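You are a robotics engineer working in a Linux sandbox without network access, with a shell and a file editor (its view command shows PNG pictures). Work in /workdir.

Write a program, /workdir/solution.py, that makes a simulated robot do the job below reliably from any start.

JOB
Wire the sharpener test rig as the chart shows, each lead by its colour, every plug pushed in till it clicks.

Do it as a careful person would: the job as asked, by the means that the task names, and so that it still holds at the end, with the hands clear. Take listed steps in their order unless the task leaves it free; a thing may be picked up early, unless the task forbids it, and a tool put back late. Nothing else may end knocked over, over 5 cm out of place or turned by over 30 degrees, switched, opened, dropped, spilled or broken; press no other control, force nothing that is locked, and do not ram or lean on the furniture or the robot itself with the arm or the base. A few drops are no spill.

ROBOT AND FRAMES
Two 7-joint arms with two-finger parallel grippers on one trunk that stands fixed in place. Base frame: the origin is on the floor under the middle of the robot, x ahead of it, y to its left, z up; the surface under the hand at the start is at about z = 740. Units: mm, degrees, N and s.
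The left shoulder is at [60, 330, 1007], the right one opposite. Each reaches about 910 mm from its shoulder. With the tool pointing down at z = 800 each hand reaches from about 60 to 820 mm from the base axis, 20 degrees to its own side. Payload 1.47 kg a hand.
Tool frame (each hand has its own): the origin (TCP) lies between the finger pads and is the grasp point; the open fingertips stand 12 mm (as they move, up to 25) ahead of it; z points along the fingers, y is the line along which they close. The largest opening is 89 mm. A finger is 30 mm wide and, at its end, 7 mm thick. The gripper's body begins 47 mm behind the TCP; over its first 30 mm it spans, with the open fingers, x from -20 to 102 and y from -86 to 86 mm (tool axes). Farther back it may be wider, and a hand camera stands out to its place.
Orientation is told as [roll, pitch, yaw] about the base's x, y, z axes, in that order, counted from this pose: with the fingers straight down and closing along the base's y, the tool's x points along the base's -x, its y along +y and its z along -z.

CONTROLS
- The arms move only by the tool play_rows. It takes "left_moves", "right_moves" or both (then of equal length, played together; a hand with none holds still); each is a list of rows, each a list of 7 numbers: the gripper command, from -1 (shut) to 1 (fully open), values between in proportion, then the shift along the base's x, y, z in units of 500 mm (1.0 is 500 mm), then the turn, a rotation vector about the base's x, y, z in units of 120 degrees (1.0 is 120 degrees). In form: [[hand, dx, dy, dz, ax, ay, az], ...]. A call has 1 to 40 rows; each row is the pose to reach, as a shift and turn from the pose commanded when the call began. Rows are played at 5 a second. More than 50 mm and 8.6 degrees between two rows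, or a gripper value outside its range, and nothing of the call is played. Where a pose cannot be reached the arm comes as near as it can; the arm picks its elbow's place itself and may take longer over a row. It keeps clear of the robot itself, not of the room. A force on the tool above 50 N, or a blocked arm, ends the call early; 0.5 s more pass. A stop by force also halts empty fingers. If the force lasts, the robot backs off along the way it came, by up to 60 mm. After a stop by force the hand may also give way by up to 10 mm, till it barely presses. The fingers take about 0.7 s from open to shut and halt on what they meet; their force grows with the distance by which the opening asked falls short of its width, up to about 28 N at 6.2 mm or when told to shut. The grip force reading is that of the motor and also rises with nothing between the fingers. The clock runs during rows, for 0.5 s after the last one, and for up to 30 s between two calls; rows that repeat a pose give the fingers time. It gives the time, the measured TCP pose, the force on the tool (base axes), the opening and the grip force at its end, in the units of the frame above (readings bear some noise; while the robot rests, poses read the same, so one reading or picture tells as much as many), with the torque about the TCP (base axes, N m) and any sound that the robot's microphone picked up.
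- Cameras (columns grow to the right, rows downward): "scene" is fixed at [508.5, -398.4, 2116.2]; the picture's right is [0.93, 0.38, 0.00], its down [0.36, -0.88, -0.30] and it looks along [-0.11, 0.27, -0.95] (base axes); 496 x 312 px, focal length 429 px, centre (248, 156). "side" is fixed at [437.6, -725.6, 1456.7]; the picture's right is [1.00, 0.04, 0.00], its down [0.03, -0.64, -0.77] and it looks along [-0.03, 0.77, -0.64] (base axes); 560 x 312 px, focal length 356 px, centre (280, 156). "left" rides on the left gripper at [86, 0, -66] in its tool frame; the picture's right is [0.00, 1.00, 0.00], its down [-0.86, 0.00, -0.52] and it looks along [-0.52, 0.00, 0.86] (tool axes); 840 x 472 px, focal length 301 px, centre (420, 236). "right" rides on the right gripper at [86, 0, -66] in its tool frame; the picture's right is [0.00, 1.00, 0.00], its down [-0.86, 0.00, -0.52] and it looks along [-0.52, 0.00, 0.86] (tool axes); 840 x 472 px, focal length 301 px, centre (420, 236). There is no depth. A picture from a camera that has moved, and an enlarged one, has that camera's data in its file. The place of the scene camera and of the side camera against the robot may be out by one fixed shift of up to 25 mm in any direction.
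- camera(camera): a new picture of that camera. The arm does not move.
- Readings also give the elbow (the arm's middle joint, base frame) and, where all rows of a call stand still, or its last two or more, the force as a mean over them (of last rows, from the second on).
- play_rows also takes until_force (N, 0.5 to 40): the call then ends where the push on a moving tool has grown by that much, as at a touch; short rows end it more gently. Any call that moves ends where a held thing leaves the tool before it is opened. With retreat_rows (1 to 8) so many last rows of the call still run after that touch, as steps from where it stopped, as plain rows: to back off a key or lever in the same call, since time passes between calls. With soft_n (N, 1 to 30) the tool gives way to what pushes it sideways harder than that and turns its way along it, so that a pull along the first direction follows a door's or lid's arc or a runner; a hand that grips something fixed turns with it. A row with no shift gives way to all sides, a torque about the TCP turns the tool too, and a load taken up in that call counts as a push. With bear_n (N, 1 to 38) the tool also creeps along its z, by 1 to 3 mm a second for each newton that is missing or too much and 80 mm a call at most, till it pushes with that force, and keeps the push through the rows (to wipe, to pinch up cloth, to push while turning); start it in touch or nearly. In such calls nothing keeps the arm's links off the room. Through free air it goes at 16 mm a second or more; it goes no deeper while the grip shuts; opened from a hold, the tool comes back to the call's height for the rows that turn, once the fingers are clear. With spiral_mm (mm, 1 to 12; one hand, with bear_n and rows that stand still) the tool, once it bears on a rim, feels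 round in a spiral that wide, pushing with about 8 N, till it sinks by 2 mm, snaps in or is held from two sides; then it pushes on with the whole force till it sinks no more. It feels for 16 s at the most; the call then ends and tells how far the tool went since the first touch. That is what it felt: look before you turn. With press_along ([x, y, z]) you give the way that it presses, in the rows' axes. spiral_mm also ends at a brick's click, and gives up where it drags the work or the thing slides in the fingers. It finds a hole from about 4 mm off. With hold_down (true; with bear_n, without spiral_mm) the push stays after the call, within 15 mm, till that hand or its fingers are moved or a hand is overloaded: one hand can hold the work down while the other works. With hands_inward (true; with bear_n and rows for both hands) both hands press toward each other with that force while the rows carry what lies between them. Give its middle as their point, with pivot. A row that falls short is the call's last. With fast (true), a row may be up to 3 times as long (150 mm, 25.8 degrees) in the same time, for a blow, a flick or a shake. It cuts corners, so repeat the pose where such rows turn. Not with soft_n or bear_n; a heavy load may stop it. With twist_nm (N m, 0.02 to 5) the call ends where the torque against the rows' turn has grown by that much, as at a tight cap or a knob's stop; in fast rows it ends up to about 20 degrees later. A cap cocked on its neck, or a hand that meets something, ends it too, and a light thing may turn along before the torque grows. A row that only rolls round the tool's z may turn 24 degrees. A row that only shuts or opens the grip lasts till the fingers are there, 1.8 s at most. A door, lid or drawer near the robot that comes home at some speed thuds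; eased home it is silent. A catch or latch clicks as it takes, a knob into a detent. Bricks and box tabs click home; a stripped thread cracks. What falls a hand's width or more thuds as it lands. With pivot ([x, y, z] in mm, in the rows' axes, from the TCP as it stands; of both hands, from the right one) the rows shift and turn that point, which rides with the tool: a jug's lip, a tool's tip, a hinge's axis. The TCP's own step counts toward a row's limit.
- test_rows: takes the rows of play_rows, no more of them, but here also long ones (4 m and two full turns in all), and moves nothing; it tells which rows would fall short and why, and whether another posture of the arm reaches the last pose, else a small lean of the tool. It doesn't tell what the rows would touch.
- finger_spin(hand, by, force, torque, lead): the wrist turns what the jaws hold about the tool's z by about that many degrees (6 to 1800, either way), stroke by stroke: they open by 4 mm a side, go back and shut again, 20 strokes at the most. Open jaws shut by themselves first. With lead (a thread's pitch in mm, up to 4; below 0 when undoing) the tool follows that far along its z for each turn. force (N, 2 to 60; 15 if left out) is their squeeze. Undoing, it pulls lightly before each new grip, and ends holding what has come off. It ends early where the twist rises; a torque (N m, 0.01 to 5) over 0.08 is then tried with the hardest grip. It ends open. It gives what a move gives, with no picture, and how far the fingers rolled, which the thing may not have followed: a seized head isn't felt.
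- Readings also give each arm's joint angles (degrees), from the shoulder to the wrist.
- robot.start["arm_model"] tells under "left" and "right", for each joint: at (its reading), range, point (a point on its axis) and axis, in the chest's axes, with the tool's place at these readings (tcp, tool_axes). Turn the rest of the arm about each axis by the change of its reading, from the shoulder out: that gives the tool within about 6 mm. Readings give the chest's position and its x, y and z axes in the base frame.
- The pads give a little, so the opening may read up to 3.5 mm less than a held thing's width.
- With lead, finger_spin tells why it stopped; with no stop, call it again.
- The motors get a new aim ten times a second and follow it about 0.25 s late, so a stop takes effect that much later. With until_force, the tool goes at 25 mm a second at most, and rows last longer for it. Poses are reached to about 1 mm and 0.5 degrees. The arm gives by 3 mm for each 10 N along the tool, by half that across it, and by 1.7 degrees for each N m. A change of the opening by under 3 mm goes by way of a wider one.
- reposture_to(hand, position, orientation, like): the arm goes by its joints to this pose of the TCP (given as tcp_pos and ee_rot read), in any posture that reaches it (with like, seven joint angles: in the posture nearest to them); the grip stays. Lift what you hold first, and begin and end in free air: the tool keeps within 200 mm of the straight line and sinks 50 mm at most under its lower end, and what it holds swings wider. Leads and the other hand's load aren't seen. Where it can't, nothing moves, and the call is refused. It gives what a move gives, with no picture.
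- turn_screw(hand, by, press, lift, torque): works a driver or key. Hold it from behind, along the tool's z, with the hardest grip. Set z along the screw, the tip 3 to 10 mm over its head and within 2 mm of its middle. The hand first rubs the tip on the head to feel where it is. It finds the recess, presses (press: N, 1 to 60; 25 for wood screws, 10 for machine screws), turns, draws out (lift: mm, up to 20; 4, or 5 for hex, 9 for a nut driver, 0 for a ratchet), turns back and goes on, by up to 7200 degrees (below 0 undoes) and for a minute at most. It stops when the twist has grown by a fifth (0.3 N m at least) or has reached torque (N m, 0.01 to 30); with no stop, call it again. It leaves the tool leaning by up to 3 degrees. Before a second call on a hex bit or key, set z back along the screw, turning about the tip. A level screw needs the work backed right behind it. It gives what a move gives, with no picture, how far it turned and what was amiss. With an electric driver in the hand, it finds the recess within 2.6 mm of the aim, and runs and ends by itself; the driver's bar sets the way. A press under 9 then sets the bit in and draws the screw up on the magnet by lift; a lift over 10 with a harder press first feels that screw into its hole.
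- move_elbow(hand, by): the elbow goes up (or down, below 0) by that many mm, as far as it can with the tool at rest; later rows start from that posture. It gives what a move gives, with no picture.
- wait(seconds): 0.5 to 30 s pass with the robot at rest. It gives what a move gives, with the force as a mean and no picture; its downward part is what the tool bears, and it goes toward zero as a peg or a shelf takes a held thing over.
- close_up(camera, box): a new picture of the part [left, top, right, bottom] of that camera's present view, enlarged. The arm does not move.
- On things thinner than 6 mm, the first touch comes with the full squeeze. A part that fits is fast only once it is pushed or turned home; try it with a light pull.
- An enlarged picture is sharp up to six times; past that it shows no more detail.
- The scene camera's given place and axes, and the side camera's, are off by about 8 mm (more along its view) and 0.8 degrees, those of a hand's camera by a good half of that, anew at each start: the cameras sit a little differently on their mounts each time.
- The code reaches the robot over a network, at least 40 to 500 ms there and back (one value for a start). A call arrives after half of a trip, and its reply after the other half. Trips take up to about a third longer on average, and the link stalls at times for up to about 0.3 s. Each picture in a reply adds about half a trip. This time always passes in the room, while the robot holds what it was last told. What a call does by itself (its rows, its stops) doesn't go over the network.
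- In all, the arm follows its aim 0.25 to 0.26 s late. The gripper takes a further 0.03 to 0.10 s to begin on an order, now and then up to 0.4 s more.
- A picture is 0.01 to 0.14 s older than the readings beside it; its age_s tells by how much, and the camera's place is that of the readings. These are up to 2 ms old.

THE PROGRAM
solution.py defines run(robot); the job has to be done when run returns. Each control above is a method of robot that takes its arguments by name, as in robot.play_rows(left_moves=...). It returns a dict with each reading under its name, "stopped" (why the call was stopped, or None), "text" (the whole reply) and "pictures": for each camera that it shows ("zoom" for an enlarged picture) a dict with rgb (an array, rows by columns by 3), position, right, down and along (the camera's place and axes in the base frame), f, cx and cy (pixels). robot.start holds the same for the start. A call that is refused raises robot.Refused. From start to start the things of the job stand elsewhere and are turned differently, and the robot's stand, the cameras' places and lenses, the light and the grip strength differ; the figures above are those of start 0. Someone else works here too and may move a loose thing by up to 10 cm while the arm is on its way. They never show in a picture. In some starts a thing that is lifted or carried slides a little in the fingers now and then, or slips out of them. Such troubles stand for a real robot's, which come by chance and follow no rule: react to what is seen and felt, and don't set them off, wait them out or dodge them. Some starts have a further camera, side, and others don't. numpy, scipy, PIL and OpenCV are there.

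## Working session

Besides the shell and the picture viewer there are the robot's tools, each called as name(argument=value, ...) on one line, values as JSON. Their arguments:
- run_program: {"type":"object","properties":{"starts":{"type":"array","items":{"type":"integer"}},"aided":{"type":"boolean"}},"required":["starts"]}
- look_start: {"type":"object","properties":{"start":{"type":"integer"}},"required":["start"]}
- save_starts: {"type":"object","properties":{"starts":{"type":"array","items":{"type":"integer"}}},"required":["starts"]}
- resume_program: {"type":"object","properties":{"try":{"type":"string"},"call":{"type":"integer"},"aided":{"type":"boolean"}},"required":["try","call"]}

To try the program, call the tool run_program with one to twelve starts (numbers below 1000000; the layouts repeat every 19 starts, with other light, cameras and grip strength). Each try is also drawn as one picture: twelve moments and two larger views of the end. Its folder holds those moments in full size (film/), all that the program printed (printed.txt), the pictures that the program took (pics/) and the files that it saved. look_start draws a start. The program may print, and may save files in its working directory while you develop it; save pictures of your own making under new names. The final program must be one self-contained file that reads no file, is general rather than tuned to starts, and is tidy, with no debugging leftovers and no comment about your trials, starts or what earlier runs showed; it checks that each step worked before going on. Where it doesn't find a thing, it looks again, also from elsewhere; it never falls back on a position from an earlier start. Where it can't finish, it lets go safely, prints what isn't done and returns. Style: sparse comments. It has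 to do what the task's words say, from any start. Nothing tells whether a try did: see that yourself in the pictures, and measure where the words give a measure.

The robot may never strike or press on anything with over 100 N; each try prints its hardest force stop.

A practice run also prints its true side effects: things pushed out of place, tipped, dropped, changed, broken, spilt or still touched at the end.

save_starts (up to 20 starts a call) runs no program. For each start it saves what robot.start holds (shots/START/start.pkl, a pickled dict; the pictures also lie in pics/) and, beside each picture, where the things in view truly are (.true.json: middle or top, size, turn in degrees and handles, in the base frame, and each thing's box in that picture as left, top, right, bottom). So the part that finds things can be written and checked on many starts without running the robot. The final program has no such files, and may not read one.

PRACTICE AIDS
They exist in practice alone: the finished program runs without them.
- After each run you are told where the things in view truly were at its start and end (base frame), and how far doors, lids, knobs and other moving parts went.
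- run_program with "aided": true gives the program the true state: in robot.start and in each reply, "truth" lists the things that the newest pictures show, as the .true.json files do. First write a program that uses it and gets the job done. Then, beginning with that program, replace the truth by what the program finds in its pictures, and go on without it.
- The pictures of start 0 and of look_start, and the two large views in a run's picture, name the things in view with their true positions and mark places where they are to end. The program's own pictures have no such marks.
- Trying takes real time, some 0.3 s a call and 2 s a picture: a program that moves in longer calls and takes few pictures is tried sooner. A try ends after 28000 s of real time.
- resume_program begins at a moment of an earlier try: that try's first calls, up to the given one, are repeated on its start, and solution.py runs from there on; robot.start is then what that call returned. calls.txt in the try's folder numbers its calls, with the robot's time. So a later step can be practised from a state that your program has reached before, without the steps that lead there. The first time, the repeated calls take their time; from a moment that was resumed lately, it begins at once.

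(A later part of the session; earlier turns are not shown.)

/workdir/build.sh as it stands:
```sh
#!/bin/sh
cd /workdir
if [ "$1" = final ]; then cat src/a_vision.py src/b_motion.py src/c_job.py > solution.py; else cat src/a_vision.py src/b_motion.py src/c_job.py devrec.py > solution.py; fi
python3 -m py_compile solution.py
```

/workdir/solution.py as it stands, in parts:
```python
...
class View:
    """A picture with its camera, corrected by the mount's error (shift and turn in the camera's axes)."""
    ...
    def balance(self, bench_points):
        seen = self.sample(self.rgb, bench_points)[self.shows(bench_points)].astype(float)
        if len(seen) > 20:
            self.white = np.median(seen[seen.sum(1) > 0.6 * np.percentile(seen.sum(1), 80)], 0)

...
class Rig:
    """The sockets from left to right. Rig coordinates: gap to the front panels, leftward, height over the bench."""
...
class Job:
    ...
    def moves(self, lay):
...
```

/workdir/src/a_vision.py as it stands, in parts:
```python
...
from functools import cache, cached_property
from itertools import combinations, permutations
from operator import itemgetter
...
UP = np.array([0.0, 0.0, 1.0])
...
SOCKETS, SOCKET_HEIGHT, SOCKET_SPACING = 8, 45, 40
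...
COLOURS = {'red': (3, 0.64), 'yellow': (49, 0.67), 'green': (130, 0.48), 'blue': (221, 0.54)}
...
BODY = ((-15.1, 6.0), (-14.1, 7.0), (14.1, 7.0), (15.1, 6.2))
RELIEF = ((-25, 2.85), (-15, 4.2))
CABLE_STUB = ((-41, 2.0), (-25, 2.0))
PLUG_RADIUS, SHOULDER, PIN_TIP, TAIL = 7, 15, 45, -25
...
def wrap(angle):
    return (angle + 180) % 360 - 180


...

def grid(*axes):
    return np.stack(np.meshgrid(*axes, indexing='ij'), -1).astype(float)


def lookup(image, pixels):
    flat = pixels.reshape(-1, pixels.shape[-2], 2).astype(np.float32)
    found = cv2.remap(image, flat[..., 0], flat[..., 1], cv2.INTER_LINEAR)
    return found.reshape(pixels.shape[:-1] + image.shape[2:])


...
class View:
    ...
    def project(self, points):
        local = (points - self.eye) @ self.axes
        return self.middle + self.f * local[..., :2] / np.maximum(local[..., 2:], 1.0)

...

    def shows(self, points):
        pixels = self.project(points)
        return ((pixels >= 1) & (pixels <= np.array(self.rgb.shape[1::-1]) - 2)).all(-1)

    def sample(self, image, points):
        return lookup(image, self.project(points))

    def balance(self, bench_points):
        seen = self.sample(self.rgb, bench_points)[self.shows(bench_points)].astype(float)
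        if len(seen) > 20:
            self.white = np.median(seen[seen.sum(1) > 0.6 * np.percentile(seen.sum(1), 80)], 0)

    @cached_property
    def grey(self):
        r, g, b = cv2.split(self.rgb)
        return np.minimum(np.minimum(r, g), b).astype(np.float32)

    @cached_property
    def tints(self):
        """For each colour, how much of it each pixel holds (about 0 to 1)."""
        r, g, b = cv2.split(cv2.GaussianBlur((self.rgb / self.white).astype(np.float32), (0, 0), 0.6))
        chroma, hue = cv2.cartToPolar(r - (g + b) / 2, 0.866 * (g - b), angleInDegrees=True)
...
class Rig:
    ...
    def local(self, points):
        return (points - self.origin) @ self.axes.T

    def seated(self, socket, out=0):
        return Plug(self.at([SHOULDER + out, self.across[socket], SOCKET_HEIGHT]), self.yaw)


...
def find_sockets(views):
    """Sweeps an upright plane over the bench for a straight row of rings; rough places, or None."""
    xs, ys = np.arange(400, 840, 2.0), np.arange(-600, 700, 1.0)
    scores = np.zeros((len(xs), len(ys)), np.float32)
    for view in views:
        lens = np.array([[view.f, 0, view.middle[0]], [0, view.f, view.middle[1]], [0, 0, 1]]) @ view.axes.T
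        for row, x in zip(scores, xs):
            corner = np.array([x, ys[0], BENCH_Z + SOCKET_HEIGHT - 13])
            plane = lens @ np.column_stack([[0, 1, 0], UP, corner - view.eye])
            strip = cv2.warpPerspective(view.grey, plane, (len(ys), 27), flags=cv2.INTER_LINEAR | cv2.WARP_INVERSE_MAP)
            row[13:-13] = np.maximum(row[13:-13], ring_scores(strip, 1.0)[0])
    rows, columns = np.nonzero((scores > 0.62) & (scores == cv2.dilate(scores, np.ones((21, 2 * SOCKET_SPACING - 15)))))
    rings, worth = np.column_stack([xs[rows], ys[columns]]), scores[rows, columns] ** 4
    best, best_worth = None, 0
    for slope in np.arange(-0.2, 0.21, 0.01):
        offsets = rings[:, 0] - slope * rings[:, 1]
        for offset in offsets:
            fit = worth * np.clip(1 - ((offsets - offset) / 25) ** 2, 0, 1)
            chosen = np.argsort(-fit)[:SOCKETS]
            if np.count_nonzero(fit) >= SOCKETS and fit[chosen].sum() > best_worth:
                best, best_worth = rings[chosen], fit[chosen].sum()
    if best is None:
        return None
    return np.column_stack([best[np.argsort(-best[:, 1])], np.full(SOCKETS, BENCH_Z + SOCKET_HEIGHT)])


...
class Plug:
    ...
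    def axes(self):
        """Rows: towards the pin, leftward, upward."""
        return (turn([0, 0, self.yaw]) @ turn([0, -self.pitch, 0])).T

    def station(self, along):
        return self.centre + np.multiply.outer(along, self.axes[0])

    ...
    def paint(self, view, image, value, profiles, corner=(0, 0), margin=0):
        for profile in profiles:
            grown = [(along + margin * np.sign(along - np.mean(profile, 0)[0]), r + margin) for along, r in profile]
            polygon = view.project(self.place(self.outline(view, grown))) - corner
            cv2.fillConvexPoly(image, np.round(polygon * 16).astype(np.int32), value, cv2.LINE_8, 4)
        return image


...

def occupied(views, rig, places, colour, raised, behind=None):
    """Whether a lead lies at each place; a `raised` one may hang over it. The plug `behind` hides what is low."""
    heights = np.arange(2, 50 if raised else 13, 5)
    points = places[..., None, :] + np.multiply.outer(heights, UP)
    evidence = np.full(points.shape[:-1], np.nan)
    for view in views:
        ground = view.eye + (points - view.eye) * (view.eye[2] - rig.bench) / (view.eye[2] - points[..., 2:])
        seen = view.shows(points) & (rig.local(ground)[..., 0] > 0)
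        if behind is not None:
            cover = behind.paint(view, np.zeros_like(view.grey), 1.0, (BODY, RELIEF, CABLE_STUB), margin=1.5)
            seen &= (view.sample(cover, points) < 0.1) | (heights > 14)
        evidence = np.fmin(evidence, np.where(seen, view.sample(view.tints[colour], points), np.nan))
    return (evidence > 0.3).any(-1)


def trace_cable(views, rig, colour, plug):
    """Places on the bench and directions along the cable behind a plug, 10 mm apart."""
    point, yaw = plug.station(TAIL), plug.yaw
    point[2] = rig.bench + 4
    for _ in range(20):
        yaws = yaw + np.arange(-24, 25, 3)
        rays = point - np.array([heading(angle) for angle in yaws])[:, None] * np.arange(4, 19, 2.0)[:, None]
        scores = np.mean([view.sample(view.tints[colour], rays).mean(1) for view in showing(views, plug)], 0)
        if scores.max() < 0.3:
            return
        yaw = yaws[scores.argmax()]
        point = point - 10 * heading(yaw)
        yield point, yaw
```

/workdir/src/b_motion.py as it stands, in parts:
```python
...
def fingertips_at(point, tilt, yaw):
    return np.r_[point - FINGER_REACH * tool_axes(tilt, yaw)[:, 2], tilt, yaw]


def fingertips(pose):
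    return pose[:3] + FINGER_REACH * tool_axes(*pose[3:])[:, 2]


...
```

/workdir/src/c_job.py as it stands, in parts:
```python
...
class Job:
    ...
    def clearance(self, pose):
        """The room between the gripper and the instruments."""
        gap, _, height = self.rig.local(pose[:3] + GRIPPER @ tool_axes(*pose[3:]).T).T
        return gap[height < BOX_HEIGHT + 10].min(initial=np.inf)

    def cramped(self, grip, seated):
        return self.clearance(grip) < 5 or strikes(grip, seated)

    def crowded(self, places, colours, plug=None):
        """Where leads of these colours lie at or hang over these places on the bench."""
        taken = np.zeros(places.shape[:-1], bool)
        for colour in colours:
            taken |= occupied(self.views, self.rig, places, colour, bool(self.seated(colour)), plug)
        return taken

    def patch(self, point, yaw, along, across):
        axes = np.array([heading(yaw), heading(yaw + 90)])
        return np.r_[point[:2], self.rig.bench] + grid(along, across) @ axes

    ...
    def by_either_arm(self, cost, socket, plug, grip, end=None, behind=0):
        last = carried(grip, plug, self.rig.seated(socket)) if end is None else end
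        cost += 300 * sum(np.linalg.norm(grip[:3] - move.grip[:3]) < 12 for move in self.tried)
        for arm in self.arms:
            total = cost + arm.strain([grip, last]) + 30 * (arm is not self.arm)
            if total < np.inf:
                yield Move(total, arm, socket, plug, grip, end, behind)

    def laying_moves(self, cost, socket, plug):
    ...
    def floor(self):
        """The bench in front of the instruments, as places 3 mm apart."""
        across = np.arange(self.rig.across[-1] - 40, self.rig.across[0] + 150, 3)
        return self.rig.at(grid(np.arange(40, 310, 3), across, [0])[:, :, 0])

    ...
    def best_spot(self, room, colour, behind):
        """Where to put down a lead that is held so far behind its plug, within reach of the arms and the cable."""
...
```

```bash
cd /workdir && sed -n 1,420p src/c_job.py
```

```text
def body_grip(plug):
    """The grip for plugging in: the fingers end behind the plug's shoulder and lean the wrist off the panels."""
    return fingertips_at(plug.station(-4.5) - 2.4 * UP, TILT, plug.yaw)


def strikes(grip, plugs):
    """Whether the gripper would meet one of these raised plugs on its way down."""
    for plug in plugs:
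        points = plug.station(np.arange(TAIL, SHOULDER + 1, 10.0))[:, None] - np.outer([-7, 0, 15, 30, 45], UP)
        x, y, z = ((points.reshape(-1, 3) - grip[:3]) @ tool_axes(*grip[3:])).T
        fingers = (abs(x) < 23) & (abs(y) < 26 + 0.4 * (FINGER_REACH - z))
        camera = (z < -44) & (x > 0) & (x < 112) & (abs(y) < 33)
        if (fingers | camera).any():
            return True
    return False


@dataclass
class Move:
    """A way to take a plug to its socket or, with an `end`, to lay it where it is easier to take.

    `behind` tells how far behind the middle of the plug the lead is held.
    """
    cost: float
    arm: Arm
    socket: int
    plug: Plug
    grip: np.ndarray
    end: np.ndarray = None
    behind: float = 0


class Job:
    def __init__(self, robot):
        self.robot = robot
        self.arms = [Arm(robot, 'left'), Arm(robot, 'right')]
        self.arm = self.arms[1]
        self.rig = self.chart = None
        self.views, self.in_socket, self.clicked, self.tried = [], {}, set(), []

    @property
    def home(self):
        return {socket for socket in self.clicked if self.looks_home(socket)}

    def looks_home(self, socket):
        return socket in self.in_socket and self.rig.local(self.in_socket[socket].centre)[0] < SHOULDER + 3.5

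    def sockets_of(self, colour):
        return [socket for socket in range(SOCKETS) if self.chart[socket] == colour]

    def seated(self, colour):
        return [plug for socket, plug in self.in_socket.items() if self.chart[socket] == colour]

    def run(self):
        self.survey()
        self.read_chart()
        for _ in range(40):
            moves = self.look_for_moves()
            if len(self.home) == SOCKETS:
                return
            move = next((move for move in moves if self.approach(move)), None)
            if move is None:
                raise Trouble('no plug that is still loose can be seen and reached')
            if not self.perform(move) or move.end is not None:
                self.tried.append(move)
        raise Trouble('too many attempts failed')

    # Getting to know the rig

    def survey(self):
        for x, y, z, tilt in ((360, 200, 1020, 28), (420, 240, 1060, 24), (330, 170, 1090, 18)):
            waiting = self.arms
            for _ in range(2):
                waiting = [arm for arm in waiting if not arm.travel(np.array([x, -y * arm.side, z, tilt, 0.0]))]
            shots = [(arm.hand, arm.picture()) for arm in self.arms]
            sockets = find_sockets([View(picture) for _, picture in shots])
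            if sockets is None:
                continue
            self.rig = Rig(sockets)
            for stand in ((110, 140, 20, 30), (130, 130, 36, 10), (140, 320, 32, 0)):
                self.face_rig(*stand)
                shots += [(arm.hand, arm.picture()) for arm in self.arms]
            _, mounts, _ = calibrate(shots, sockets, {arm.hand: arm.mount for arm in self.arms})
            sockets = find_sockets([View(picture, mounts[hand]) for hand, picture in shots[:2] + shots[-2:]])
            if sockets is None:
                continue
            self.rig, mounts, sure = calibrate(shots, sockets, mounts)
            if sure:
                for arm, (_, picture) in zip(self.arms, shots):
                    view = View(picture, mounts[arm.hand])
                    view.balance(self.bench_points)
                    arm.mount, arm.white = mounts[arm.hand], view.white
                return
        raise Trouble('the sockets were not found')

    @property
    def bench_points(self):
        return self.rig.at(grid(np.arange(30, 290, 10), np.arange(-320, 400, 10), [0])[:, :, 0])

    def face_rig(self, gap, height, tilt, splay, aside=0):
        middle = np.clip(self.rig.origin[1] - 15, -35, 65) + aside - self.rig.origin[1]
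        move_together(self.robot, {arm: np.r_[self.rig.at([gap, middle - 165 * arm.side, height]), tilt,
                                              self.rig.yaw - splay * arm.side] for arm in self.arms})

    def read_chart(self):
        for stand in ((140, 360, 30, 5, 50), (170, 380, 36, 5, -50), (120, 400, 20, 10, 0), None):
            for arm in self.arms:
                self.chart = read_chart(arm.close_up(self.rig.at([-270, 0, 130]), 200), self.rig)
                if self.chart is not None:
                    return
            if stand is not None:
                self.face_rig(*stand)
        raise Trouble('the chart could not be read')

    # Looking

    def take_turn(self, arm):
        for other in self.arms:
            if other is not arm:
                other.park()
        self.arm = arm

    def look(self, arm, back):
        self.take_turn(arm)
        for y in sorted((30 * arm.side, -230 * arm.side), key=lambda y: abs(y - arm.position[1])):
            arm.travel(np.r_[self.rig.at([124 + back, y - self.rig.origin[1], 320]), -8, self.rig.yaw])
            self.views.append(arm.view(self.bench_points))
        for socket, colour in enumerate(self.chart):
            views = showing(self.views, self.rig.seated(socket))
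            if views:
                self.in_socket[socket] = plug_in_socket(views, self.rig, colour, socket)
        self.in_socket = {socket: plug for socket, plug in self.in_socket.items() if plug is not None}

    def look_for_moves(self):
        """The moves that are open, best first; looks from more places while something is unclear."""
        self.views, moves = [], []
        order = sorted(self.arms, key=lambda arm: arm is not self.arm)
        for count, (arm, back) in enumerate([(order[0], 0), (order[1], 0), (order[1], 80), (order[0], 80)], 1):
            self.look(arm, back)
            if len(self.home) == SOCKETS:
                if all(showing(self.views, plug) for plug in self.in_socket.values()):
                    break
            elif count > 1 or self.home == self.clicked:
                moves = sorted(self.moves(lay=count > 1), key=lambda move: move.cost)
                if moves and moves[0].cost < (500, 1500, 1500, np.inf)[count - 1]:
                    break
        self.clicked = self.home
        return moves

    # Choosing

    def clearance(self, pose):
        """The room between the gripper and the instruments."""
        gap, _, height = self.rig.local(pose[:3] + GRIPPER @ tool_axes(*pose[3:]).T).T
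        return gap[height < BOX_HEIGHT + 10].min(initial=np.inf)

    def cramped(self, grip, seated):
        return self.clearance(grip) < 5 or strikes(grip, seated)

    def crowded(self, places, colours, plug=None):
        """Where leads of these colours lie at or hang over these places on the bench."""
        taken = np.zeros(places.shape[:-1], bool)
        for colour in colours:
            taken |= occupied(self.views, self.rig, places, colour, bool(self.seated(colour)), plug)
        return taken

    def patch(self, point, yaw, along, across):
        axes = np.array([heading(yaw), heading(yaw + 90)])
        return np.r_[point[:2], self.rig.bench] + grid(along, across) @ axes

    def hindrance(self, grip, colour, plug):
        """What a grip costs for the cables under or, worse, between the fingers."""
        if self.cramped(grip, self.in_socket.values()):
            return np.inf
        across = np.arange(-18, 19, 2)
        places = self.patch(fingertips(grip), grip[4], np.arange(-16, 17, 2), across)
        taken = self.crowded(places, COLOURS.keys() - {colour}, plug)
        taken |= occupied(self.views, self.rig, places, colour, False, plug) & (abs(across) > 11)
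        return 2000 * taken.mean() + 900 * (taken[:, abs(across) < 11].sum() > 3)

    def moves(self, lay):
        for socket in self.in_socket.keys() - self.home:
            yield from self.by_either_arm(0, socket, self.in_socket[socket], body_grip(self.in_socket[socket]))
        loose = {colour: find_plugs(self.views, self.rig, colour, self.seated(colour))
                 for colour in COLOURS if len(self.seated(colour)) < 2}
        harm = {(a, b): sum(self.harm(a, loose[a], b, plug) for plug in loose[b]) for a, b in permutations(loose, 2)}
        orders = {order: sum(harm[pair] for pair in combinations(order, 2)) for order in permutations(loose)}
        for colour, plugs in loose.items():
            empty = [socket for socket in self.sockets_of(colour) if socket not in self.in_socket]
            haste = min(cost for order, cost in orders.items() if order[0] == colour) - min(orders.values())
            for i, plug in enumerate(plugs):
                grip = body_grip(plug)
                cost = haste + self.hindrance(grip, colour, plug)
                for j, socket in enumerate(empty):
                    extra = 0 if len(empty) == 1 else 500 if len(plugs) == 1 else (
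                        150 + 300 * (i != j) + self.upset(socket, empty[1 - j], plugs[1 - i], i != j))
                    yield from self.by_either_arm(cost + extra, socket, plug, grip)
                if lay:
                    yield from self.laying_moves(700 + haste / 2, empty[min(i, len(empty) - 1)], plug)

    def harm(self, colour, ends, other, plug):
        """What it costs a loose plug of another lead if the lead of this colour, with these ends, is wired first."""
        left, right = self.sockets_of(colour)
        middle, half = self.rig.across[[left, right]].mean(), (self.rig.across[left] - self.rig.across[right]) / 2
        depth = np.sqrt(max(2 * (CABLE_LENGTH / np.pi) ** 2 - half ** 2, 400))
        angles = np.linspace(0, np.pi, 30)
        loop = np.column_stack([SHOULDER - TAIL + depth * np.sin(angles), middle + half * np.cos(angles)])
        loop = np.vstack([[0, loop[0, 1]], loop, [0, loop[-1, 1]]]).astype(np.float32)
        inside = cv2.pointPolygonTest(loop, tuple(self.rig.local(plug.centre)[:2]), True)
        would_hook = inside > -20 and not any(left < socket < right for socket in self.sockets_of(other))
        swept = len(ends) == 2 and cv2.pointPolygonTest(cv2.convexHull(np.float32(
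            [end.station(along)[:2] for end in ends for along in (0, -140)])), tuple(plug.centre[:2]), True) > -10
        return (200 * np.clip((45 - abs(inside)) / 25, 0, 1) + 500 * would_hook + 200 * swept
                + 500 * strikes(body_grip(plug), [self.rig.seated(left), self.rig.seated(right)]))

    def upset(self, socket, mate, partner, crossed):
        """What it costs to plug in here first: the lead's other plug is turned and dragged this way."""
        anchor = self.rig.seated(socket)
        span = np.linalg.norm(anchor.station(TAIL) - partner.station(TAIL))
        pull = (anchor.station(TAIL - 100) - partner.centre) * [1, 1, 0]
        yaw = self.rig.yaw - np.sign(pull @ self.rig.left) * min((span - 110) / 3, 80) if span > 160 else partner.yaw
        after = Plug(partner.centre + pull * max(span - 280, 0) / np.linalg.norm(pull), yaw)
        grip = body_grip(after)
        strain = min(arm.strain([grip, carried(grip, after, self.rig.seated(mate))]) for arm in self.arms)
        apart = np.sign(mate - socket) * (self.rig.across[socket] - self.rig.local(partner.centre)[1])
        covered = 3 * max(80 - (abs(apart) if crossed else apart), 0)
        return min(strain + covered + 400 * self.cramped(grip, [anchor, *self.in_socket.values()]), 400)

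    def by_either_arm(self, cost, socket, plug, grip, end=None, behind=0):
        last = carried(grip, plug, self.rig.seated(socket)) if end is None else end
        cost += 300 * sum(np.linalg.norm(grip[:3] - move.grip[:3]) < 12 for move in self.tried)
        for arm in self.arms:
            total = cost + arm.strain([grip, last]) + 30 * (arm is not self.arm)
            if total < np.inf:
                yield Move(total, arm, socket, plug, grip, end, behind)

    def laying_moves(self, cost, socket, plug):
        colour, room = self.chart[socket], self.room(socket, plug.centre)
        holds = [(0, plug.centre, plug.yaw), (-33, plug.station(33), plug.yaw)]
        holds += [(10 * i - TAIL, point, yaw)
                  for i, (point, yaw) in enumerate(trace_cable(self.views, self.rig, colour, plug), 1)]
        for behind, point, yaw in holds:
            spot = self.best_spot(room, colour, behind)
            for skew in (0, -18, 18) if behind > 0 else (0,):
                for flip in (0, 180):
                    grip = fingertips_at(np.r_[point[:2], self.rig.bench + 1], 0, yaw + flip + skew)
                    end = fingertips_at(spot + UP, 0, grip[4] + wrap(self.rig.yaw - yaw))
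                    if self.clearance(end) > 5 and any(arm.strain([grip, end]) < np.inf for arm in self.arms):
                        extra = 1.5 * abs(behind) + 2 * abs(skew) + self.hindrance(grip, colour, plug)
                        yield from self.by_either_arm(cost + extra, socket, plug, grip, end, behind)

    @property
    def floor(self):
        """The bench in front of the instruments, as places 3 mm apart."""
        across = np.arange(self.rig.across[-1] - 40, self.rig.across[0] + 150, 3)
        return self.rig.at(grid(np.arange(40, 310, 3), across, [0])[:, :, 0])

    def room(self, socket, start):
        """What it costs to lay a plug at each place: it should lie clear and near to its socket."""
        places = self.floor
        taken = self.crowded(places, COLOURS.keys() - {self.chart[socket]}).astype(np.float32)
        cost = 4000 * cv2.blur(taken, (17, 23)) + 1500 * cv2.blur(taken, (27, 37))
        cost += 0.5 * np.linalg.norm(places - self.rig.sockets[socket], axis=-1)
        cost += 0.2 * np.linalg.norm(places - start, axis=-1)
        for place in [start] + [move.plug.centre for move in self.tried if move.socket == socket]:
            cost += 5 * np.maximum(50 - np.linalg.norm(places - place, axis=-1), 0)
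        gap, across, _ = np.moveaxis(self.rig.local(places), -1, 0)
        for anchor in self.seated(self.chart[socket]):
            cost += 5 * np.maximum(70 - abs(across - self.rig.local(anchor.centre)[1]), 0)
        return np.where((gap < 120) | (gap > 240) | (across < self.rig.across[-1]), np.inf, cost)

    def best_spot(self, room, colour, behind):
        """Where to put down a lead that is held so far behind its plug, within reach of the arms and the cable."""
        spots = self.floor - min(behind, 60) * self.rig.inward
        for arm in self.arms:
            room = room + 20 * np.maximum(300 - np.linalg.norm(spots[..., :2] - arm.shoulder[:2], axis=-1), 0)
        for anchor in self.seated(colour):
            apart = np.linalg.norm(spots - anchor.station(TAIL), axis=-1)
            room = room + 50 * np.maximum(apart - 0.75 * (CABLE_LENGTH - TAIL - behind), 0)
        return spots[np.unravel_index(room.argmin(), room.shape)]

    # Acting

    def route(self, start, end, gap):
        """From one low pose to another, over the other leads and at least `gap` from the instruments."""
        def high(pose, least):
            now, across, _ = self.rig.local(pose[:3])
            return np.r_[self.rig.at([max(now, least), across, CARRY_HEIGHT]), pose[3:]]

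        poses = [high(start, 85), high(end, gap), high(end, 0)]
        poses = poses[:1] + between(poses, 400, 32)
        return [shifted(pose, min(self.clearance(pose) - 12, 0) * self.rig.inward) for pose in poses] + [end]

    def way(self, move):
        """The poses from the grip to just before the socket or just above the spot; a held cable trails its plug."""
        if move.end is not None:
            over = shifted(move.end, 50 * UP + np.clip(move.behind, 0, 50) * self.rig.inward)
            return self.route(move.grip, over, 85)[:-1] + [shifted(move.end, 15 * UP)]
        end = carried(move.grip, move.plug, self.rig.seated(move.socket, 43))
        return self.route(move.grip, end, 85 if self.seated(self.chart[move.socket]) else 120)

    def approach(self, move):
        """Brings the hand high over the plug, in a posture from which the whole move can be played."""
        arm = move.arm
        last = carried(move.grip, move.plug, self.rig.seated(move.socket, -7)) if move.end is None else move.end
        path = [shifted(move.grip, 80 * UP), move.grip, *self.way(move), last]
        self.take_turn(arm)
        arm.rise()
        return any(arm.reposture(arm.above(move.grip), like) and arm.reaches(path)
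                   for like in arm.postures([move.grip, last]))

    def perform(self, move):
        arm = move.arm
        if not (self.aim(move) and self.take_hold(move)):
            worked = False
        elif move.socket in self.in_socket:
            worked = self.push_home(arm, move.socket, carried(move.grip, move.plug, self.rig.seated(move.socket)))
        elif not self.carry(move):
            worked = self.give_up(move)
        elif move.end is not None:
            arm.move([shifted(move.end, 1.5 * UP)], 25, until_force=4)
            worked = True
        else:
            seat = self.enter(arm, move.socket)
            worked = self.give_up(move) if seat is None else self.push_home(arm, move.socket, seat)
        arm.let_go()
        return worked

    def aim(self, move):
        """Checks from close by that the lead still lies there, and corrects the grip."""
        arm, colour = move.arm, self.chart[move.socket]
        arm.opening = OPENING
        if not arm.move([shifted(move.grip, 80 * UP)]):
            return False
        view = arm.view(self.bench_points)
        if move.behind > 0:
            across = np.arange(-9, 9.1, 0.5)
            places = self.patch(fingertips(move.grip), move.grip[4], np.arange(-12, 13, 2), across) + 3 * UP
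            profile = np.minimum(view.sample(view.tints[colour], places), 0.8).mean(0)
            if profile.sum() < 3:
                return False
            move.grip = shifted(move.grip, profile @ across / profile.sum() * heading(move.grip[4] + 90))
            return True
        score, plug = match_plug(view, view.tints[colour], move.plug, 8)
        if score > 0.7:
            plug = fit_plug([view], colour, plug, np.array([3, 3, 0.2, 5, 0.2]))[0]
            move.grip, move.plug = carried(move.grip, move.plug, plug), plug
        return score > 0.7

    def take_hold(self, move):
        arm = move.arm
        lowest = (move.grip[:3] + GRIPPER @ tool_axes(*move.grip[3:]).T)[:, 2].min() - self.rig.bench
        if lowest < 2.5:
            move.grip = shifted(move.grip, (1 - lowest) * UP)
        if not arm.move([shifted(move.grip, 20 * UP)], 120):
            return False
        arm.move([move.grip], 20, until_force=5)
        if arm.position[2] > move.grip[2] + 4:
            return False
        arm.set_opening(0)
        return 12 < arm.width < 15.5 if move.behind == 0 else 0.8 < arm.width < 10

    def tangled(self, colour):
        """Whether a lead touches one that is plugged in already."""
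        others = self.crowded(self.floor, {self.chart[socket] for socket in self.in_socket} - {colour})
        return (cv2.dilate(others.astype(np.uint8), np.ones((5, 5))) & self.crowded(self.floor, [colour])).any()

    def carry(self, move):
        """Draws the pin from under whatever lies on it, then follows the way; stops if a cable gets taut."""
        arm, colour = move.arm, self.chart[move.socket]
        under = self.patch(move.plug.centre, move.plug.yaw, np.arange(SHOULDER, PIN_TIP + 8, 2), np.arange(-6, 7, 2))
        back = 40 if move.behind == 0 and self.crowded(under, COLOURS.keys() - {colour}).any() else 4
        start = shifted(move.grip, 6 * UP - back * heading(move.plug.yaw))
        start = shifted(start, min(self.clearance(start) - 5, 0) * self.rig.inward)
        guard = {'until_force': 7} if self.tangled(colour) or move.end is not None else {}
        width = arm.width
        return arm.move([start, *self.way(move)], 130, **guard) and arm.width > max(width - 3.5, 0.5)

    def give_up(self, move):
        """Lays down on a clear spot what the hand still holds."""
        arm, here = move.arm, move.arm.pose
        if arm.width > 0.5:
            spot = self.best_spot(self.room(move.socket, fingertips(here)), self.chart[move.socket], move.behind)
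            end = np.r_[spot[:2], move.grip[2] + 1.5, move.grip[3], here[4]]
            arm.move(self.route(here, shifted(end, 30 * UP), 85), 130, until_force=7)
            arm.move([np.r_[arm.position[:2], end[2], arm.pose[3:]]], 25, until_force=4)
        return False

    def held_plug(self, arm, colour):
        """The plug as it sits in the fingers, or None."""
        _, _, _, tilt, yaw = arm.pose
        offset = arm.axes @ tool_axes(TILT, 0).T @ -body_grip(Plug(np.zeros(3), 0))[:3]
        usual = Plug(arm.position + offset, yaw, tilt - TILT)
        return plug_in_fingers(arm.close_up(usual.station(3), 140), colour, usual)

    def enter(self, arm, socket):
        """Feels the pin into the socket; gives the pose at which the plug will be home, or None."""
        inward = self.rig.inward
        for search in (False, True, True):
            plug = self.held_plug(arm, self.chart[socket])
            if plug is None:
                return None
            level = arm.pose[3] - plug.pitch
            tilt = np.clip(level, TILT - 1 + 2 * search, TILT + 10)
            tip = tool_axes(tilt, self.rig.yaw) @ arm.axes.T @ (plug.station(PIN_TIP) - arm.position)
            if abs(level - tilt) > 10 or tip @ inward < 48:
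                return None
            mouth = np.r_[self.rig.sockets[socket] - tip, tilt, self.rig.yaw]
            arm.move([shifted(mouth, -6 * inward), shifted(mouth, 12 * inward)], 12, until_force=6)
            if search and (arm.position - mouth[:3]) @ inward < 6:
                arm.play([[arm.grip, 0, 0, 0, 0, 0, 0]] * 5, bear_n=9, spiral_mm=6, press_along=inward.tolist())
            if arm.width < 12:
                return None
            if (arm.position - mouth[:3]) @ inward > 6:
                return shifted(mouth, (PIN_TIP - SHOULDER) * inward)
            arm.move([shifted(mouth, -13 * inward)], 40)
        return None
```

```bash
cd /workdir && sed -n 421,900p src/c_job.py; cat devrec.py; cat t15.py
```

```text
    def push_home(self, arm, socket, seat):
        """Pushes till the click; a plug that looks home already and does not yield has clicked before."""
        inward, firm = self.rig.inward, False
        arm.clicked = False
        for travel in ((seat[:3] - arm.position) @ inward + 10, 8, 10):
            firm = not arm.shift(travel * inward, 20, until_force=np.clip(30 + arm.force @ inward, 5, 30))
            if arm.clicked or arm.width < 12:
                break
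        arm.shift(min(arm.force @ inward, 0) / 2.5 * inward, 25)
        if arm.clicked or (firm and self.looks_home(socket)):
            self.clicked.add(socket)
            self.in_socket[socket] = self.rig.seated(socket)
        return socket in self.clicked


def run(robot):
    job = Job(robot)
    try:
        job.run()
    except (Trouble, robot.Refused) as trouble:
        missing = ', '.join(str(socket + 1) for socket in range(SOCKETS) if socket not in job.home)
        print(f'Not done: {trouble}. Sockets without a plug clicked home, counted from the left: {missing}')
    for arm in job.arms:
        arm.let_go()


import pickle as _pickle, time as _time, traceback as _tb
np.set_printoptions(precision=1, suppress=True, linewidth=200)
_run = run
_NOW = [0.0, 0]
def _fmt(x):
    if isinstance(x, Move): return f'Move({x.cost:.0f} {x.arm.hand} s{x.socket} {_fmt(x.plug)} ' + ('' if x.end is None else f'LAY b{x.behind} grip {x.grip} end {x.end}') + ')'
    if isinstance(x, Plug): return f'<{x.centre} y{x.yaw:.0f} p{x.pitch:.1f}>'
    if isinstance(x, Arm): return x.hand
    if isinstance(x, (list, tuple)): return '[' + ', '.join(map(_fmt, x)) + ']'
    if isinstance(x, (View, Rig)): return '.'
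    if isinstance(x, float): return f'{x:.2f}'
    return str(x)
def _trace(name):
    f = getattr(Job, name)
    def g(self, *a, **k):
        r = f(self, *a, **k)
        arm = self.arm
        if name == 'look_for_moves':
            print(f'--- {_NOW[0]:.0f}s #{_NOW[1]} home {sorted(self.home)} out', {s: round(float(self.rig.local(p.centre)[0] - 15), 1) for s, p in sorted(self.in_socket.items())}, len(self.views), 'views')
            for m in r[:4]: print('      ', _fmt(m))
        else:
            if name == 'survey': print(self.rig.sockets.T, [a.mount for a in self.arms])
            print(f'{_NOW[0]:.0f}s #{_NOW[1]} {name}', _fmt(a) if name in ('approach',) else '', '->', _fmt(r), '| at', arm.pose, 'w', arm.width, 'F', arm.force)
        return r
    setattr(Job, name, g)
for _n in ('survey', 'read_chart', 'look_for_moves', 'approach', 'aim', 'take_hold', 'carry', 'held_plug', 'enter', 'push_home', 'give_up'): _trace(_n)
_find = find_plugs
def find_plugs(views, rig, colour, seated):
    r = _find(views, rig, colour, seated); print('     found', colour, _fmt(r), [round(float(likeness(views, colour, p)), 2) for p in r]); return r
class _Rec:
    def __init__(s, robot):
        s._r = robot; s.start = robot.start; s.Refused = robot.Refused; s.log = []; s.t0 = _time.time()
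    def __getattr__(s, name):
        def call(**kw):
            _NOW[1] += 1
            try:
                r = getattr(s._r, name)(**kw)
            except s.Refused as e:
                s.log.append((name, kw, ('refused', str(e)), _time.time() - s.t0)); print('REFUSED', name, kw if name != 'play_rows' else '', str(e)[:200]); raise
            s.log.append((name, kw, r, _time.time() - s.t0))
            _NOW[0] = r.get('time_s', _NOW[0])
            odd = {k: str(v)[:110] for k, v in r.items() if v and (k in ('stopped', 'heard') or 'short' in k or 'reach' in k)}
            if odd: print(f'        #{_NOW[1]}', name, odd)
            return r
        return call
def run(robot):
    rec = _Rec(robot)
    try:
        _run(rec)
    except Exception:
        print(_tb.format_exc())
    finally:
        print('real', round(_time.time() - rec.t0))
        _pickle.dump((robot.start, rec.log), open('log.pkl', 'wb'))
import pickle, time, types, sys
exec(open('solution.py').read())
find_plugs=_find
F={0:(524,0),1:(574,-50),2:(525,0),3:(577,150),4:(572,-50),5:(630,5),6:(679,55),7:(521,-5),8:(619,50),9:(526,-50),10:(575,0),11:(626,155),12:(671,55),13:(678,40),14:(525,5),15:(530,50),16:(675,150),17:(576,55),18:(525,100)}
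for r in ('011_start2','011_start0','011_start16'):
    start, log = pickle.load(open(f'runs/{r}/log.pkl','rb'))
    shots=[(kw['camera'], r['pictures'][kw['camera']]) for n,kw,r,t in log[:13] if n=='camera']
    t=time.time()
    s=find_sockets([View(p) for _,p in shots[:2]]); print(s[:,:2].T.tolist())
    _,m,ok=calibrate(shots,s,{'left':np.zeros(6),'right':np.zeros(6)})
    s=find_sockets([View(p,m[h]) for h,p in shots[:2]+shots[-2:]])
    rig,m,ok=calibrate(shots,s,m); print(rig.sockets[:,1],rig.origin,m,ok,time.time()-t)
for n in (0,4,9,16):
    start = pickle.load(open(f'shots/{n}/start.pkl','rb'))
    sockets=np.array([[F[n][0],F[n][1]+y,785.] for y in (290,190,130,30,-30,-135,-195,-310)])
    job = Job(types.SimpleNamespace(start=start)); job.rig = Rig(sockets); job.chart = ('red', 'yellow', 'red', 'green', 'yellow', 'blue', 'green', 'blue')
    job.views = [View(start['pictures'][h]) for h in ('left', 'right')]
    for v in job.views: v.balance(job.bench_points)
    for lay in (False, True):
        t = time.time(); moves = sorted(job.moves(lay), key=lambda m: m.cost); print(n,time.time() - t, len(moves))
        for m in [m for m in moves if (m.end is not None) == lay][:6 if not lay else 2]: print('   ', _fmt(m))
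print(np.array(job.way([m for m in moves if m.behind>30][0])), job.tangled('red'))
```

```bash
cd /workdir && cat > t21.py <<'EOF'
import pickle, time, types, sys, cProfile, pstats
exec(open('solution.py').read())
find_plugs=_find
F={0:(524,0),1:(574,-50),2:(525,0),3:(577,150),4:(572,-50),5:(630,5),6:(679,55),7:(521,-5),8:(619,50),9:(526,-50),10:(575,0),11:(626,155),12:(671,55),13:(678,40),14:(525,5),15:(530,50),16:(675,150),17:(576,55),18:(525,100)}
for n in (0,):
    start = pickle.load(open(f'shots/{n}/start.pkl','rb'))
    sockets=np.array([[F[n][0],F[n][1]+y,785.] for y in (290,190,130,30,-30,-135,-195,-310)])
    job = Job(types.SimpleNamespace(start=start)); job.rig = Rig(sockets); job.chart = ('red', 'yellow', 'red', 'green', 'yellow', 'blue', 'green', 'blue')
    job.views = [View(start['pictures'][h]) for h in ('left', 'right')]
    for v in job.views: v.balance(job.bench_points)
    pr=cProfile.Profile(); pr.enable()
    t = time.time(); moves = sorted(job.moves(True), key=lambda m: m.cost); print(n,time.time() - t, len(moves))
    pr.disable(); pstats.Stats(pr).sort_stats('cumtime').print_stats(25)
EOF
python3 t21.py
```

```text
0 30.061434268951416 1335
         3061278 function calls (3059922 primitive calls) in 30.057 seconds

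   Ordered by: cumulative time
   List reduced from 341 to 25 due to restriction <25>

   ncalls  tottime  percall  cumtime  percall filename:lineno(function)
     17/1    0.003    0.000   30.061   30.061 {built-in method builtins.sorted}
     1336    0.004    0.000   30.058    0.022 <string>:815(moves)
     1313    0.056    0.000   26.200    0.020 <string>:871(laying_moves)
     3004    1.937    0.001   23.754    0.008 <string>:423(occupied)
      767    0.079    0.000   22.551    0.029 <string>:805(hindrance)
      753    0.044    0.000   18.364    0.024 <string>:794(crowded)
     6548    1.343    0.000   14.225    0.002 <string>:283(paint)
    19716    2.033    0.000    8.139    0.000 <string>:276(outline)
    60704    5.224    0.000    5.224    0.000 <string>:93(project)
    12232    0.054    0.000    3.561    0.000 <string>:105(sample)
        4    0.001    0.000    3.549    0.887 <string>:374(find_plugs)
10115/8975    0.012    0.000    2.338    0.000 {built-in method builtins.max}
      588    0.129    0.000    2.269    0.004 <string>:291(match_plug)
     6514    0.383    0.000    2.023    0.000 <string>:101(shows)
        8    0.017    0.002    1.991    0.249 <string>:892(room)
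       24    0.010    0.000    1.983    0.083 <string>:349(spot_plugs)
      425    0.006    0.000    1.608    0.004 <string>:360(<genexpr>)
     7609    1.500    0.000    1.500    0.000 <string>:145(local)
    12856    0.154    0.000    1.322    0.000 <string>:67(lookup)
    86449    1.282    0.000    1.282    0.000 {method 'reduce' of 'numpy.ufunc' objects}
    42366    0.973    0.000    1.096    0.000 <string>:270(place)
```

```bash
cd /workdir && python3 - <<'EOF'
import re
p='src/a_vision.py'; s=open(p).read()
s=s.replace("flat = pixels.reshape(-1, pixels.shape[-2], 2).astype(np.float32)","flat = pixels.reshape(len(pixels), -1, 2).astype(np.float32)")
s=s.replace("""    rows, columns = np.nonzero((scores > 0.62) & (scores == cv2.dilate(scores, np.ones((21, 2 * SOCKET_SPACING - 15)))))
""","""    highest = cv2.dilate(scores, np.ones((21, 2 * SOCKET_SPACING - 15)))
    rows, columns = np.nonzero((scores > 0.62) & (scores == highest))
""")
open(p,'w').write(s)
p='src/c_job.py'; s=open(p).read()
old=s[s.index("    def hindrance("):s.index("    def moves(")]
new='''    def hindrances(self, grips, colour, plug):
        """What each grip costs for the cables under or, worse, between the fingers."""
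        along, across = np.arange(-16, 17, 2), np.arange(-18, 19, 2)
        places = np.array([self.patch(fingertips(grip), grip[4], along, across) for grip in grips])
        taken = self.crowded(places, COLOURS.keys() - {colour}, plug)
        taken |= occupied(self.views, self.rig, places, colour, False, plug) & (abs(across) > 11)
        costs = 2000 * taken.mean((1, 2)) + 900 * (taken[..., abs(across) < 11].sum((1, 2)) > 3)
        return np.where([self.cramped(grip, self.in_socket.values()) for grip in grips], np.inf, costs)

'''
s=s.replace(old,new)
s=s.replace("cost = haste + self.hindrance(grip, colour, plug)","cost = haste + self.hindrances([grip], colour, plug)[0]")
old=s[s.index("    def laying_moves("):s.index("    @property\n    def floor(")]
new='''    def laying_moves(self, cost, socket, plug):
        colour, room = self.chart[socket], self.room(socket, plug.centre)
        holds = [(0, plug.centre, plug.yaw), (-33, plug.station(33), plug.yaw)]
        holds += [(10 * i - TAIL, point, yaw)
                  for i, (point, yaw) in enumerate(trace_cable(self.views, self.rig, colour, plug), 1)]
        options = []
        for behind, point, yaw in holds:
            spot = self.best_spot(room, colour, behind)
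            for skew, flip in product((0, -18, 18) if behind > 0 else (0,), (0, 180)):
                grip = fingertips_at(np.r_[point[:2], self.rig.bench + 1], 0, yaw + flip + skew)
                end = fingertips_at(spot + UP, 0, grip[4] + wrap(self.rig.yaw - yaw))
                extra = 1.5 * abs(behind) + 2 * abs(skew) if self.clearance(end) > 5 else np.inf
                options.append((grip, end, behind, extra))
        hindrances = self.hindrances([grip for grip, *_ in options], colour, plug)
        for (grip, end, behind, extra), hindrance in zip(options, hindrances):
            yield from self.by_either_arm(cost + extra + hindrance, socket, plug, grip, end, behind)

'''
s=s.replace(old,new)
s=s.replace("    @property\n    def floor(","    @cached_property\n    def floor(")
open(p,'w').write(s)
p='src/a_vision.py'; s=open(p).read()
s=s.replace("from itertools import combinations, permutations","from itertools import combinations, permutations, product")
open(p,'w').write(s)
EOF
./build.sh && python3 t21.py | head -30
```

```text
0 11.63958740234375 1335
         727627 function calls (726271 primitive calls) in 11.636 seconds

   Ordered by: cumulative time
   List reduced from 340 to 25 due to restriction <25>

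   ncalls  tottime  percall  cumtime  percall filename:lineno(function)
     17/1    0.003    0.000   11.640   11.640 {built-in method builtins.sorted}
     1336    0.003    0.000   11.637    0.009 <string>:815(moves)
     1313    0.030    0.000    8.651    0.007 <string>:871(laying_moves)
       88    1.082    0.012    6.970    0.079 <string>:424(occupied)
       24    0.003    0.000    5.732    0.239 <string>:795(crowded)
       16    0.010    0.001    5.329    0.333 <string>:806(hindrances)
     8216    3.384    0.000    3.384    0.000 <string>:93(project)
        4    0.001    0.000    2.662    0.666 <string>:375(find_plugs)
      568    0.005    0.000    2.473    0.004 <string>:105(sample)
        8    0.025    0.003    2.141    0.268 <string>:894(room)
7886/6746    0.008    0.000    1.691    0.000 {built-in method builtins.max}
      682    0.199    0.000    1.671    0.002 <string>:101(shows)
      588    0.095    0.000    1.654    0.003 <string>:292(match_plug)
       24    0.009    0.000    1.558    0.065 <string>:350(spot_plugs)
     1788    1.538    0.001    1.538    0.001 <string>:145(local)
      716    0.105    0.000    1.217    0.002 <string>:284(paint)
      425    0.005    0.000    1.203    0.003 <string>:361(<genexpr>)
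     2220    0.180    0.000    0.740    0.000 <string>:277(outline)
    24230    0.738    0.000    0.738    0.000 {method 'reduce' of 'numpy.ufunc' objects}
      139    0.335    0.002    0.650    0.005 <string>:908(best_spot)
        9    0.001    0.000    0.566    0.063 <string>:332(fit_plug)
       90    0.003    0.000    0.533    0.006 <string>:366(likeness)
     1192    0.022    0.000    0.523    0.000 <string>:67(lookup)
```

```bash
cd /workdir && python3 - <<'EOF'
p='src/a_vision.py'; s=open(p).read()
s=s.replace("local = (points - self.eye) @ self.axes\n","local = np.tensordot(points - self.eye, self.axes, 1)\n")
s=s.replace("return (points - self.origin) @ self.axes.T","return np.tensordot(points - self.origin, self.axes.T, 1)")
old=s[s.index("def occupied("):s.index("def trace_cable(")]
new='''def occupied(views, rig, places, ceilings, behind=None):
    """Whether a lead lies at each place, under the ceiling for its colour. The plug `behind` hides what is low."""
    heights = np.arange(2, max(ceilings.values(), default=5), 5)
    points = places[..., None, :] + np.multiply.outer(heights, UP)
    evidence = np.full((len(ceilings), *points.shape[:-1]), np.nan, np.float32)
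    for view in views:
        pixels, eye = view.project(points), rig.local(view.eye)
        before_panels = rig.local(places)[..., :1] * eye[2] > eye[0] * heights
        seen = before_panels & view.holds(pixels)
        if behind is not None:
            cover = behind.paint(view, np.zeros_like(view.grey), 1.0, (BODY, RELIEF, CABLE_STUB), margin=1.5)
            seen &= (lookup(cover, pixels) < 0.1) | (heights > 14)
        for least, (colour, ceiling) in zip(evidence, ceilings.items()):
            np.fmin(least, lookup(view.tints[colour], pixels), out=least, where=seen & (heights < ceiling))
    return (evidence > 0.3).any((0, -1))


'''
s=s.replace(old,new)
s=s.replace('''    def shows(self, points):
        pixels = self.project(points)
        return ((pixels >= 1) & (pixels <= np.array(self.rgb.shape[1::-1]) - 2)).all(-1)
''','''    def holds(self, pixels):
        (height, width), column, row = self.rgb.shape[:2], pixels[..., 0], pixels[..., 1]
        return (column >= 1) & (column <= width - 2) & (row >= 1) & (row <= height - 2)

    def shows(self, points):
        return self.holds(self.project(points))
''')
open(p,'w').write(s)
p='src/c_job.py'; s=open(p).read()
old=s[s.index("        taken = np.zeros(places.shape[:-1], bool)"):s.index("    def patch(")]
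new='''        return occupied(self.views, self.rig, places, {name: 50 if self.seated(name) else 13 for name in colours}, plug)

'''
s=s.replace(old,new)
s=s.replace("occupied(self.views, self.rig, places, colour, False, plug)","occupied(self.views, self.rig, places, {colour: 13}, plug)")
open(p,'w').write(s)
EOF
./build.sh && python3 t21.py | head -20; python3 t15.py
```

```text
0 7.562162637710571 1335
         931388 function calls (930032 primitive calls) in 7.561 seconds

   Ordered by: cumulative time
   List reduced from 348 to 25 due to restriction <25>

   ncalls  tottime  percall  cumtime  percall filename:lineno(function)
     17/1    0.002    0.000    7.562    7.562 {built-in method builtins.sorted}
     1336    0.003    0.000    7.560    0.006 <string>:817(moves)
        4    0.001    0.000    4.357    1.089 <string>:378(find_plugs)
     1313    0.029    0.000    2.992    0.002 <string>:873(laying_moves)
7926/6786    0.010    0.000    2.833    0.000 {built-in method builtins.max}
      588    0.143    0.000    2.764    0.005 <string>:295(match_plug)
       24    0.013    0.001    2.450    0.102 <string>:353(spot_plugs)
      425    0.006    0.000    1.987    0.005 <string>:364(<genexpr>)
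      652    0.132    0.000    1.813    0.003 <string>:287(paint)
       16    0.008    0.001    1.366    0.085 <string>:808(hindrances)
     7432    0.741    0.000    1.350    0.000 <string>:93(project)
       40    0.217    0.005    1.235    0.031 <string>:427(occupied)
     2028    0.232    0.000    1.105    0.001 <string>:280(outline)
[[530.0, 540.0, 540.0, 530.0, 530.0, 530.0, 530.0, 538.0], [282.0, 202.0, 140.0, 17.0, -44.0, -151.0, -212.0, -313.0]]
[ 289.7  189.6  129.6   29.7  -30.1 -135.2 -195.3 -310.4] [525.3  -4.  739.5] {'left': array([ 9.1, -5.3,  3.1, -0.1,  0. , -0. ]), 'right': array([-0.9, -5.6,  0.9,  0.6,  0.1, -0.2])} True 9.943490266799927
[[520.0, 528.0, 528.0, 520.0, 526.0, 526.0, 518.0, 526.0], [293.0, 192.0, 132.0, 29.0, -31.0, -138.0, -197.0, -316.0]]
[ 290.1  189.7  129.7   29.7  -30.4 -135.4 -195.3 -310.4] [524.9  -4.  740.1] {'left': array([-2.5,  2.2,  8.1,  0.1,  0.1, -0.1]), 'right': array([ 1.7, -0.4,  5.2,  0.2,  0.3, -0.1])} True 8.714086055755615
[[678.0, 664.0, 680.0, 664.0, 664.0, 666.0, 666.0, 666.0], [448.0, 343.0, 285.0, 183.0, 123.0, 20.0, -39.0, -153.0]]
[ 439.6  339.4  279.2  179.1  118.8   13.7  -46.4 -161.5] [674.8 145.2 738.7] {'left': array([ 0.4, -6.3,  5. , -0.2, -0.5,  0.3]), 'right': array([-4.9,  1.1,  0.3, -0.3, -0.5,  0.1])} True 9.560686349868774
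0 3.050346612930298 30
    Move(168 right s4 <[443.4 160.7 740.7] y34 p0.8> )
    Move(192 left s4 <[443.4 160.7 740.7] y34 p0.8> )
    Move(221 right s7 <[ 427.2 -145.1  743.1] y19 p-0.5> )
    Move(412 right s5 <[387.7 -41.  742.2] y21 p-1.0> )
    Move(423 left s1 <[381.6 248.2 745.2] y30 p10.0> )
    Move(430 right s1 <[381.6 248.2 745.2] y30 p10.0> )
0 6.196629524230957 1335
    Move(700 right s5 <[387.7 -41.  742.2] y21 p-1.0> LAY b0 grip [387.7 -41.  766.    0.   20.7] end [ 403. -149.  766.    0.    0.])
    Move(700 right s5 <[387.7 -41.  742.2] y21 p-1.0> LAY b0 grip [387.7 -41.  766.    0.  200.7] end [ 403. -149.  766.    0.  180.])
4 4.7444915771484375 30
    Move(225 left s0 <[486.7 -60.  754.6] y11 p0.8> )
    Move(296 right s0 <[486.7 -60.  754.6] y11 p0.8> )
    Move(350 right s4 <[410.8   0.1 752.7] y21 p0.4> )
    Move(380 left s1 <[371.2 101.2 751.7] y21 p1.2> )
    Move(396 left s4 <[410.8   0.1 752.7] y21 p0.4> )
    Move(405 right s7 <[ 464.4 -225.3  759. ] y-2 p1.0> )
4 7.046348333358765 1501
    Move(727 right s0 <[486.7 -60.  754.6] y11 p0.8> LAY b0 grip [486.7 -60.  766.    0.   11. ] end [451. 185. 766.   0.  -0.])
    Move(730 left s0 <[486.7 -60.  754.6] y11 p0.8> LAY b0 grip [486.7 -60.  766.    0.   11. ] end [451. 185. 766.   0.  -0.])
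9 3.14213228225708 30
    Move(279 right s7 <[ 426.7 -201.7  749.9] y-9 p0.8> )
    Move(335 right s4 <[452.9 104.9 747.6] y0 p0.9> )
    Move(365 left s4 <[452.9 104.9 747.6] y0 p0.9> )
    Move(371 left s0 <[470.4  63.9 746.4] y-23 p0.7> )
    Move(410 right s0 <[470.4  63.9 746.4] y-23 p0.7> )
    Move(417 right s5 <[443.  -94.2 748.3] y-9 p0.2> )
9 6.045085430145264 1387
    Move(700 right s5 <[443.  -94.2 748.3] y-9 p0.2> LAY b0 grip [443.  -94.2 766.    0.   -8.6] end [ 396. -109.  766.    0.   -0.])
    Move(730 left s5 <[443.  -94.2 748.3] y-9 p0.2> LAY b0 grip [443.  -94.2 766.    0.   -8.6] end [ 396. -109.  766.    0.   -0.])
16 3.818040609359741 22
    Move(210 right s7 <[533.3  66.7 755.8] y10 p1.1> )
    Move(375 left s7 <[533.3  66.7 755.8] y10 p1.1> )
    Move(580 right s5 <[533.3  66.7 755.8] y10 p1.1> )
    Move(596 left s5 <[533.3  66.7 755.8] y10 p1.1> )
    Move(713 left s1 <[593.3 315.2 755.2] y17 p0.4> )
    Move(713 left s4 <[626.3 211.6 755.3] y18 p2.1> )
16 5.576239585876465 688
    Move(700 right s7 <[533.3  66.7 755.8] y10 p1.1> LAY b0 grip [533.3  66.7 766.    0.    9.9] end [ 554. -122.  766.    0.    0.])
    Move(700 right s7 <[533.3  66.7 755.8] y10 p1.1> LAY b0 grip [533.3  66.7 766.    0.  189.9] end [ 554. -122.  766.    0.  180.])
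[[ 498.7   62.8  832.     0.    -2.1]
 [ 554.  -122.   832.     0.     0. ]
 [ 554.  -122.   832.     0.     0. ]
 [ 519.  -122.   781.     0.     0. ]] False
```

```bash
cd /workdir && python3 - <<'EOF'
p='src/a_vision.py'; s=open(p).read()
s=s.replace("local = np.tensordot(points - self.eye, self.axes, 1)\n","local = in_axes(points - self.eye, self.axes)\n")
s=s.replace("return np.tensordot(points - self.origin, self.axes.T, 1)","return in_axes(points - self.origin, self.axes.T)")
s=s.replace('''def grid(*axes):''','''def in_axes(vectors, axes):
    return (vectors.reshape(-1, 3) @ axes).reshape(vectors.shape)


def grid(*axes):''')
open(p,'w').write(s)
EOF
./build.sh && python3 t21.py | head -1
```

```text
0 5.708179950714111 1335
```

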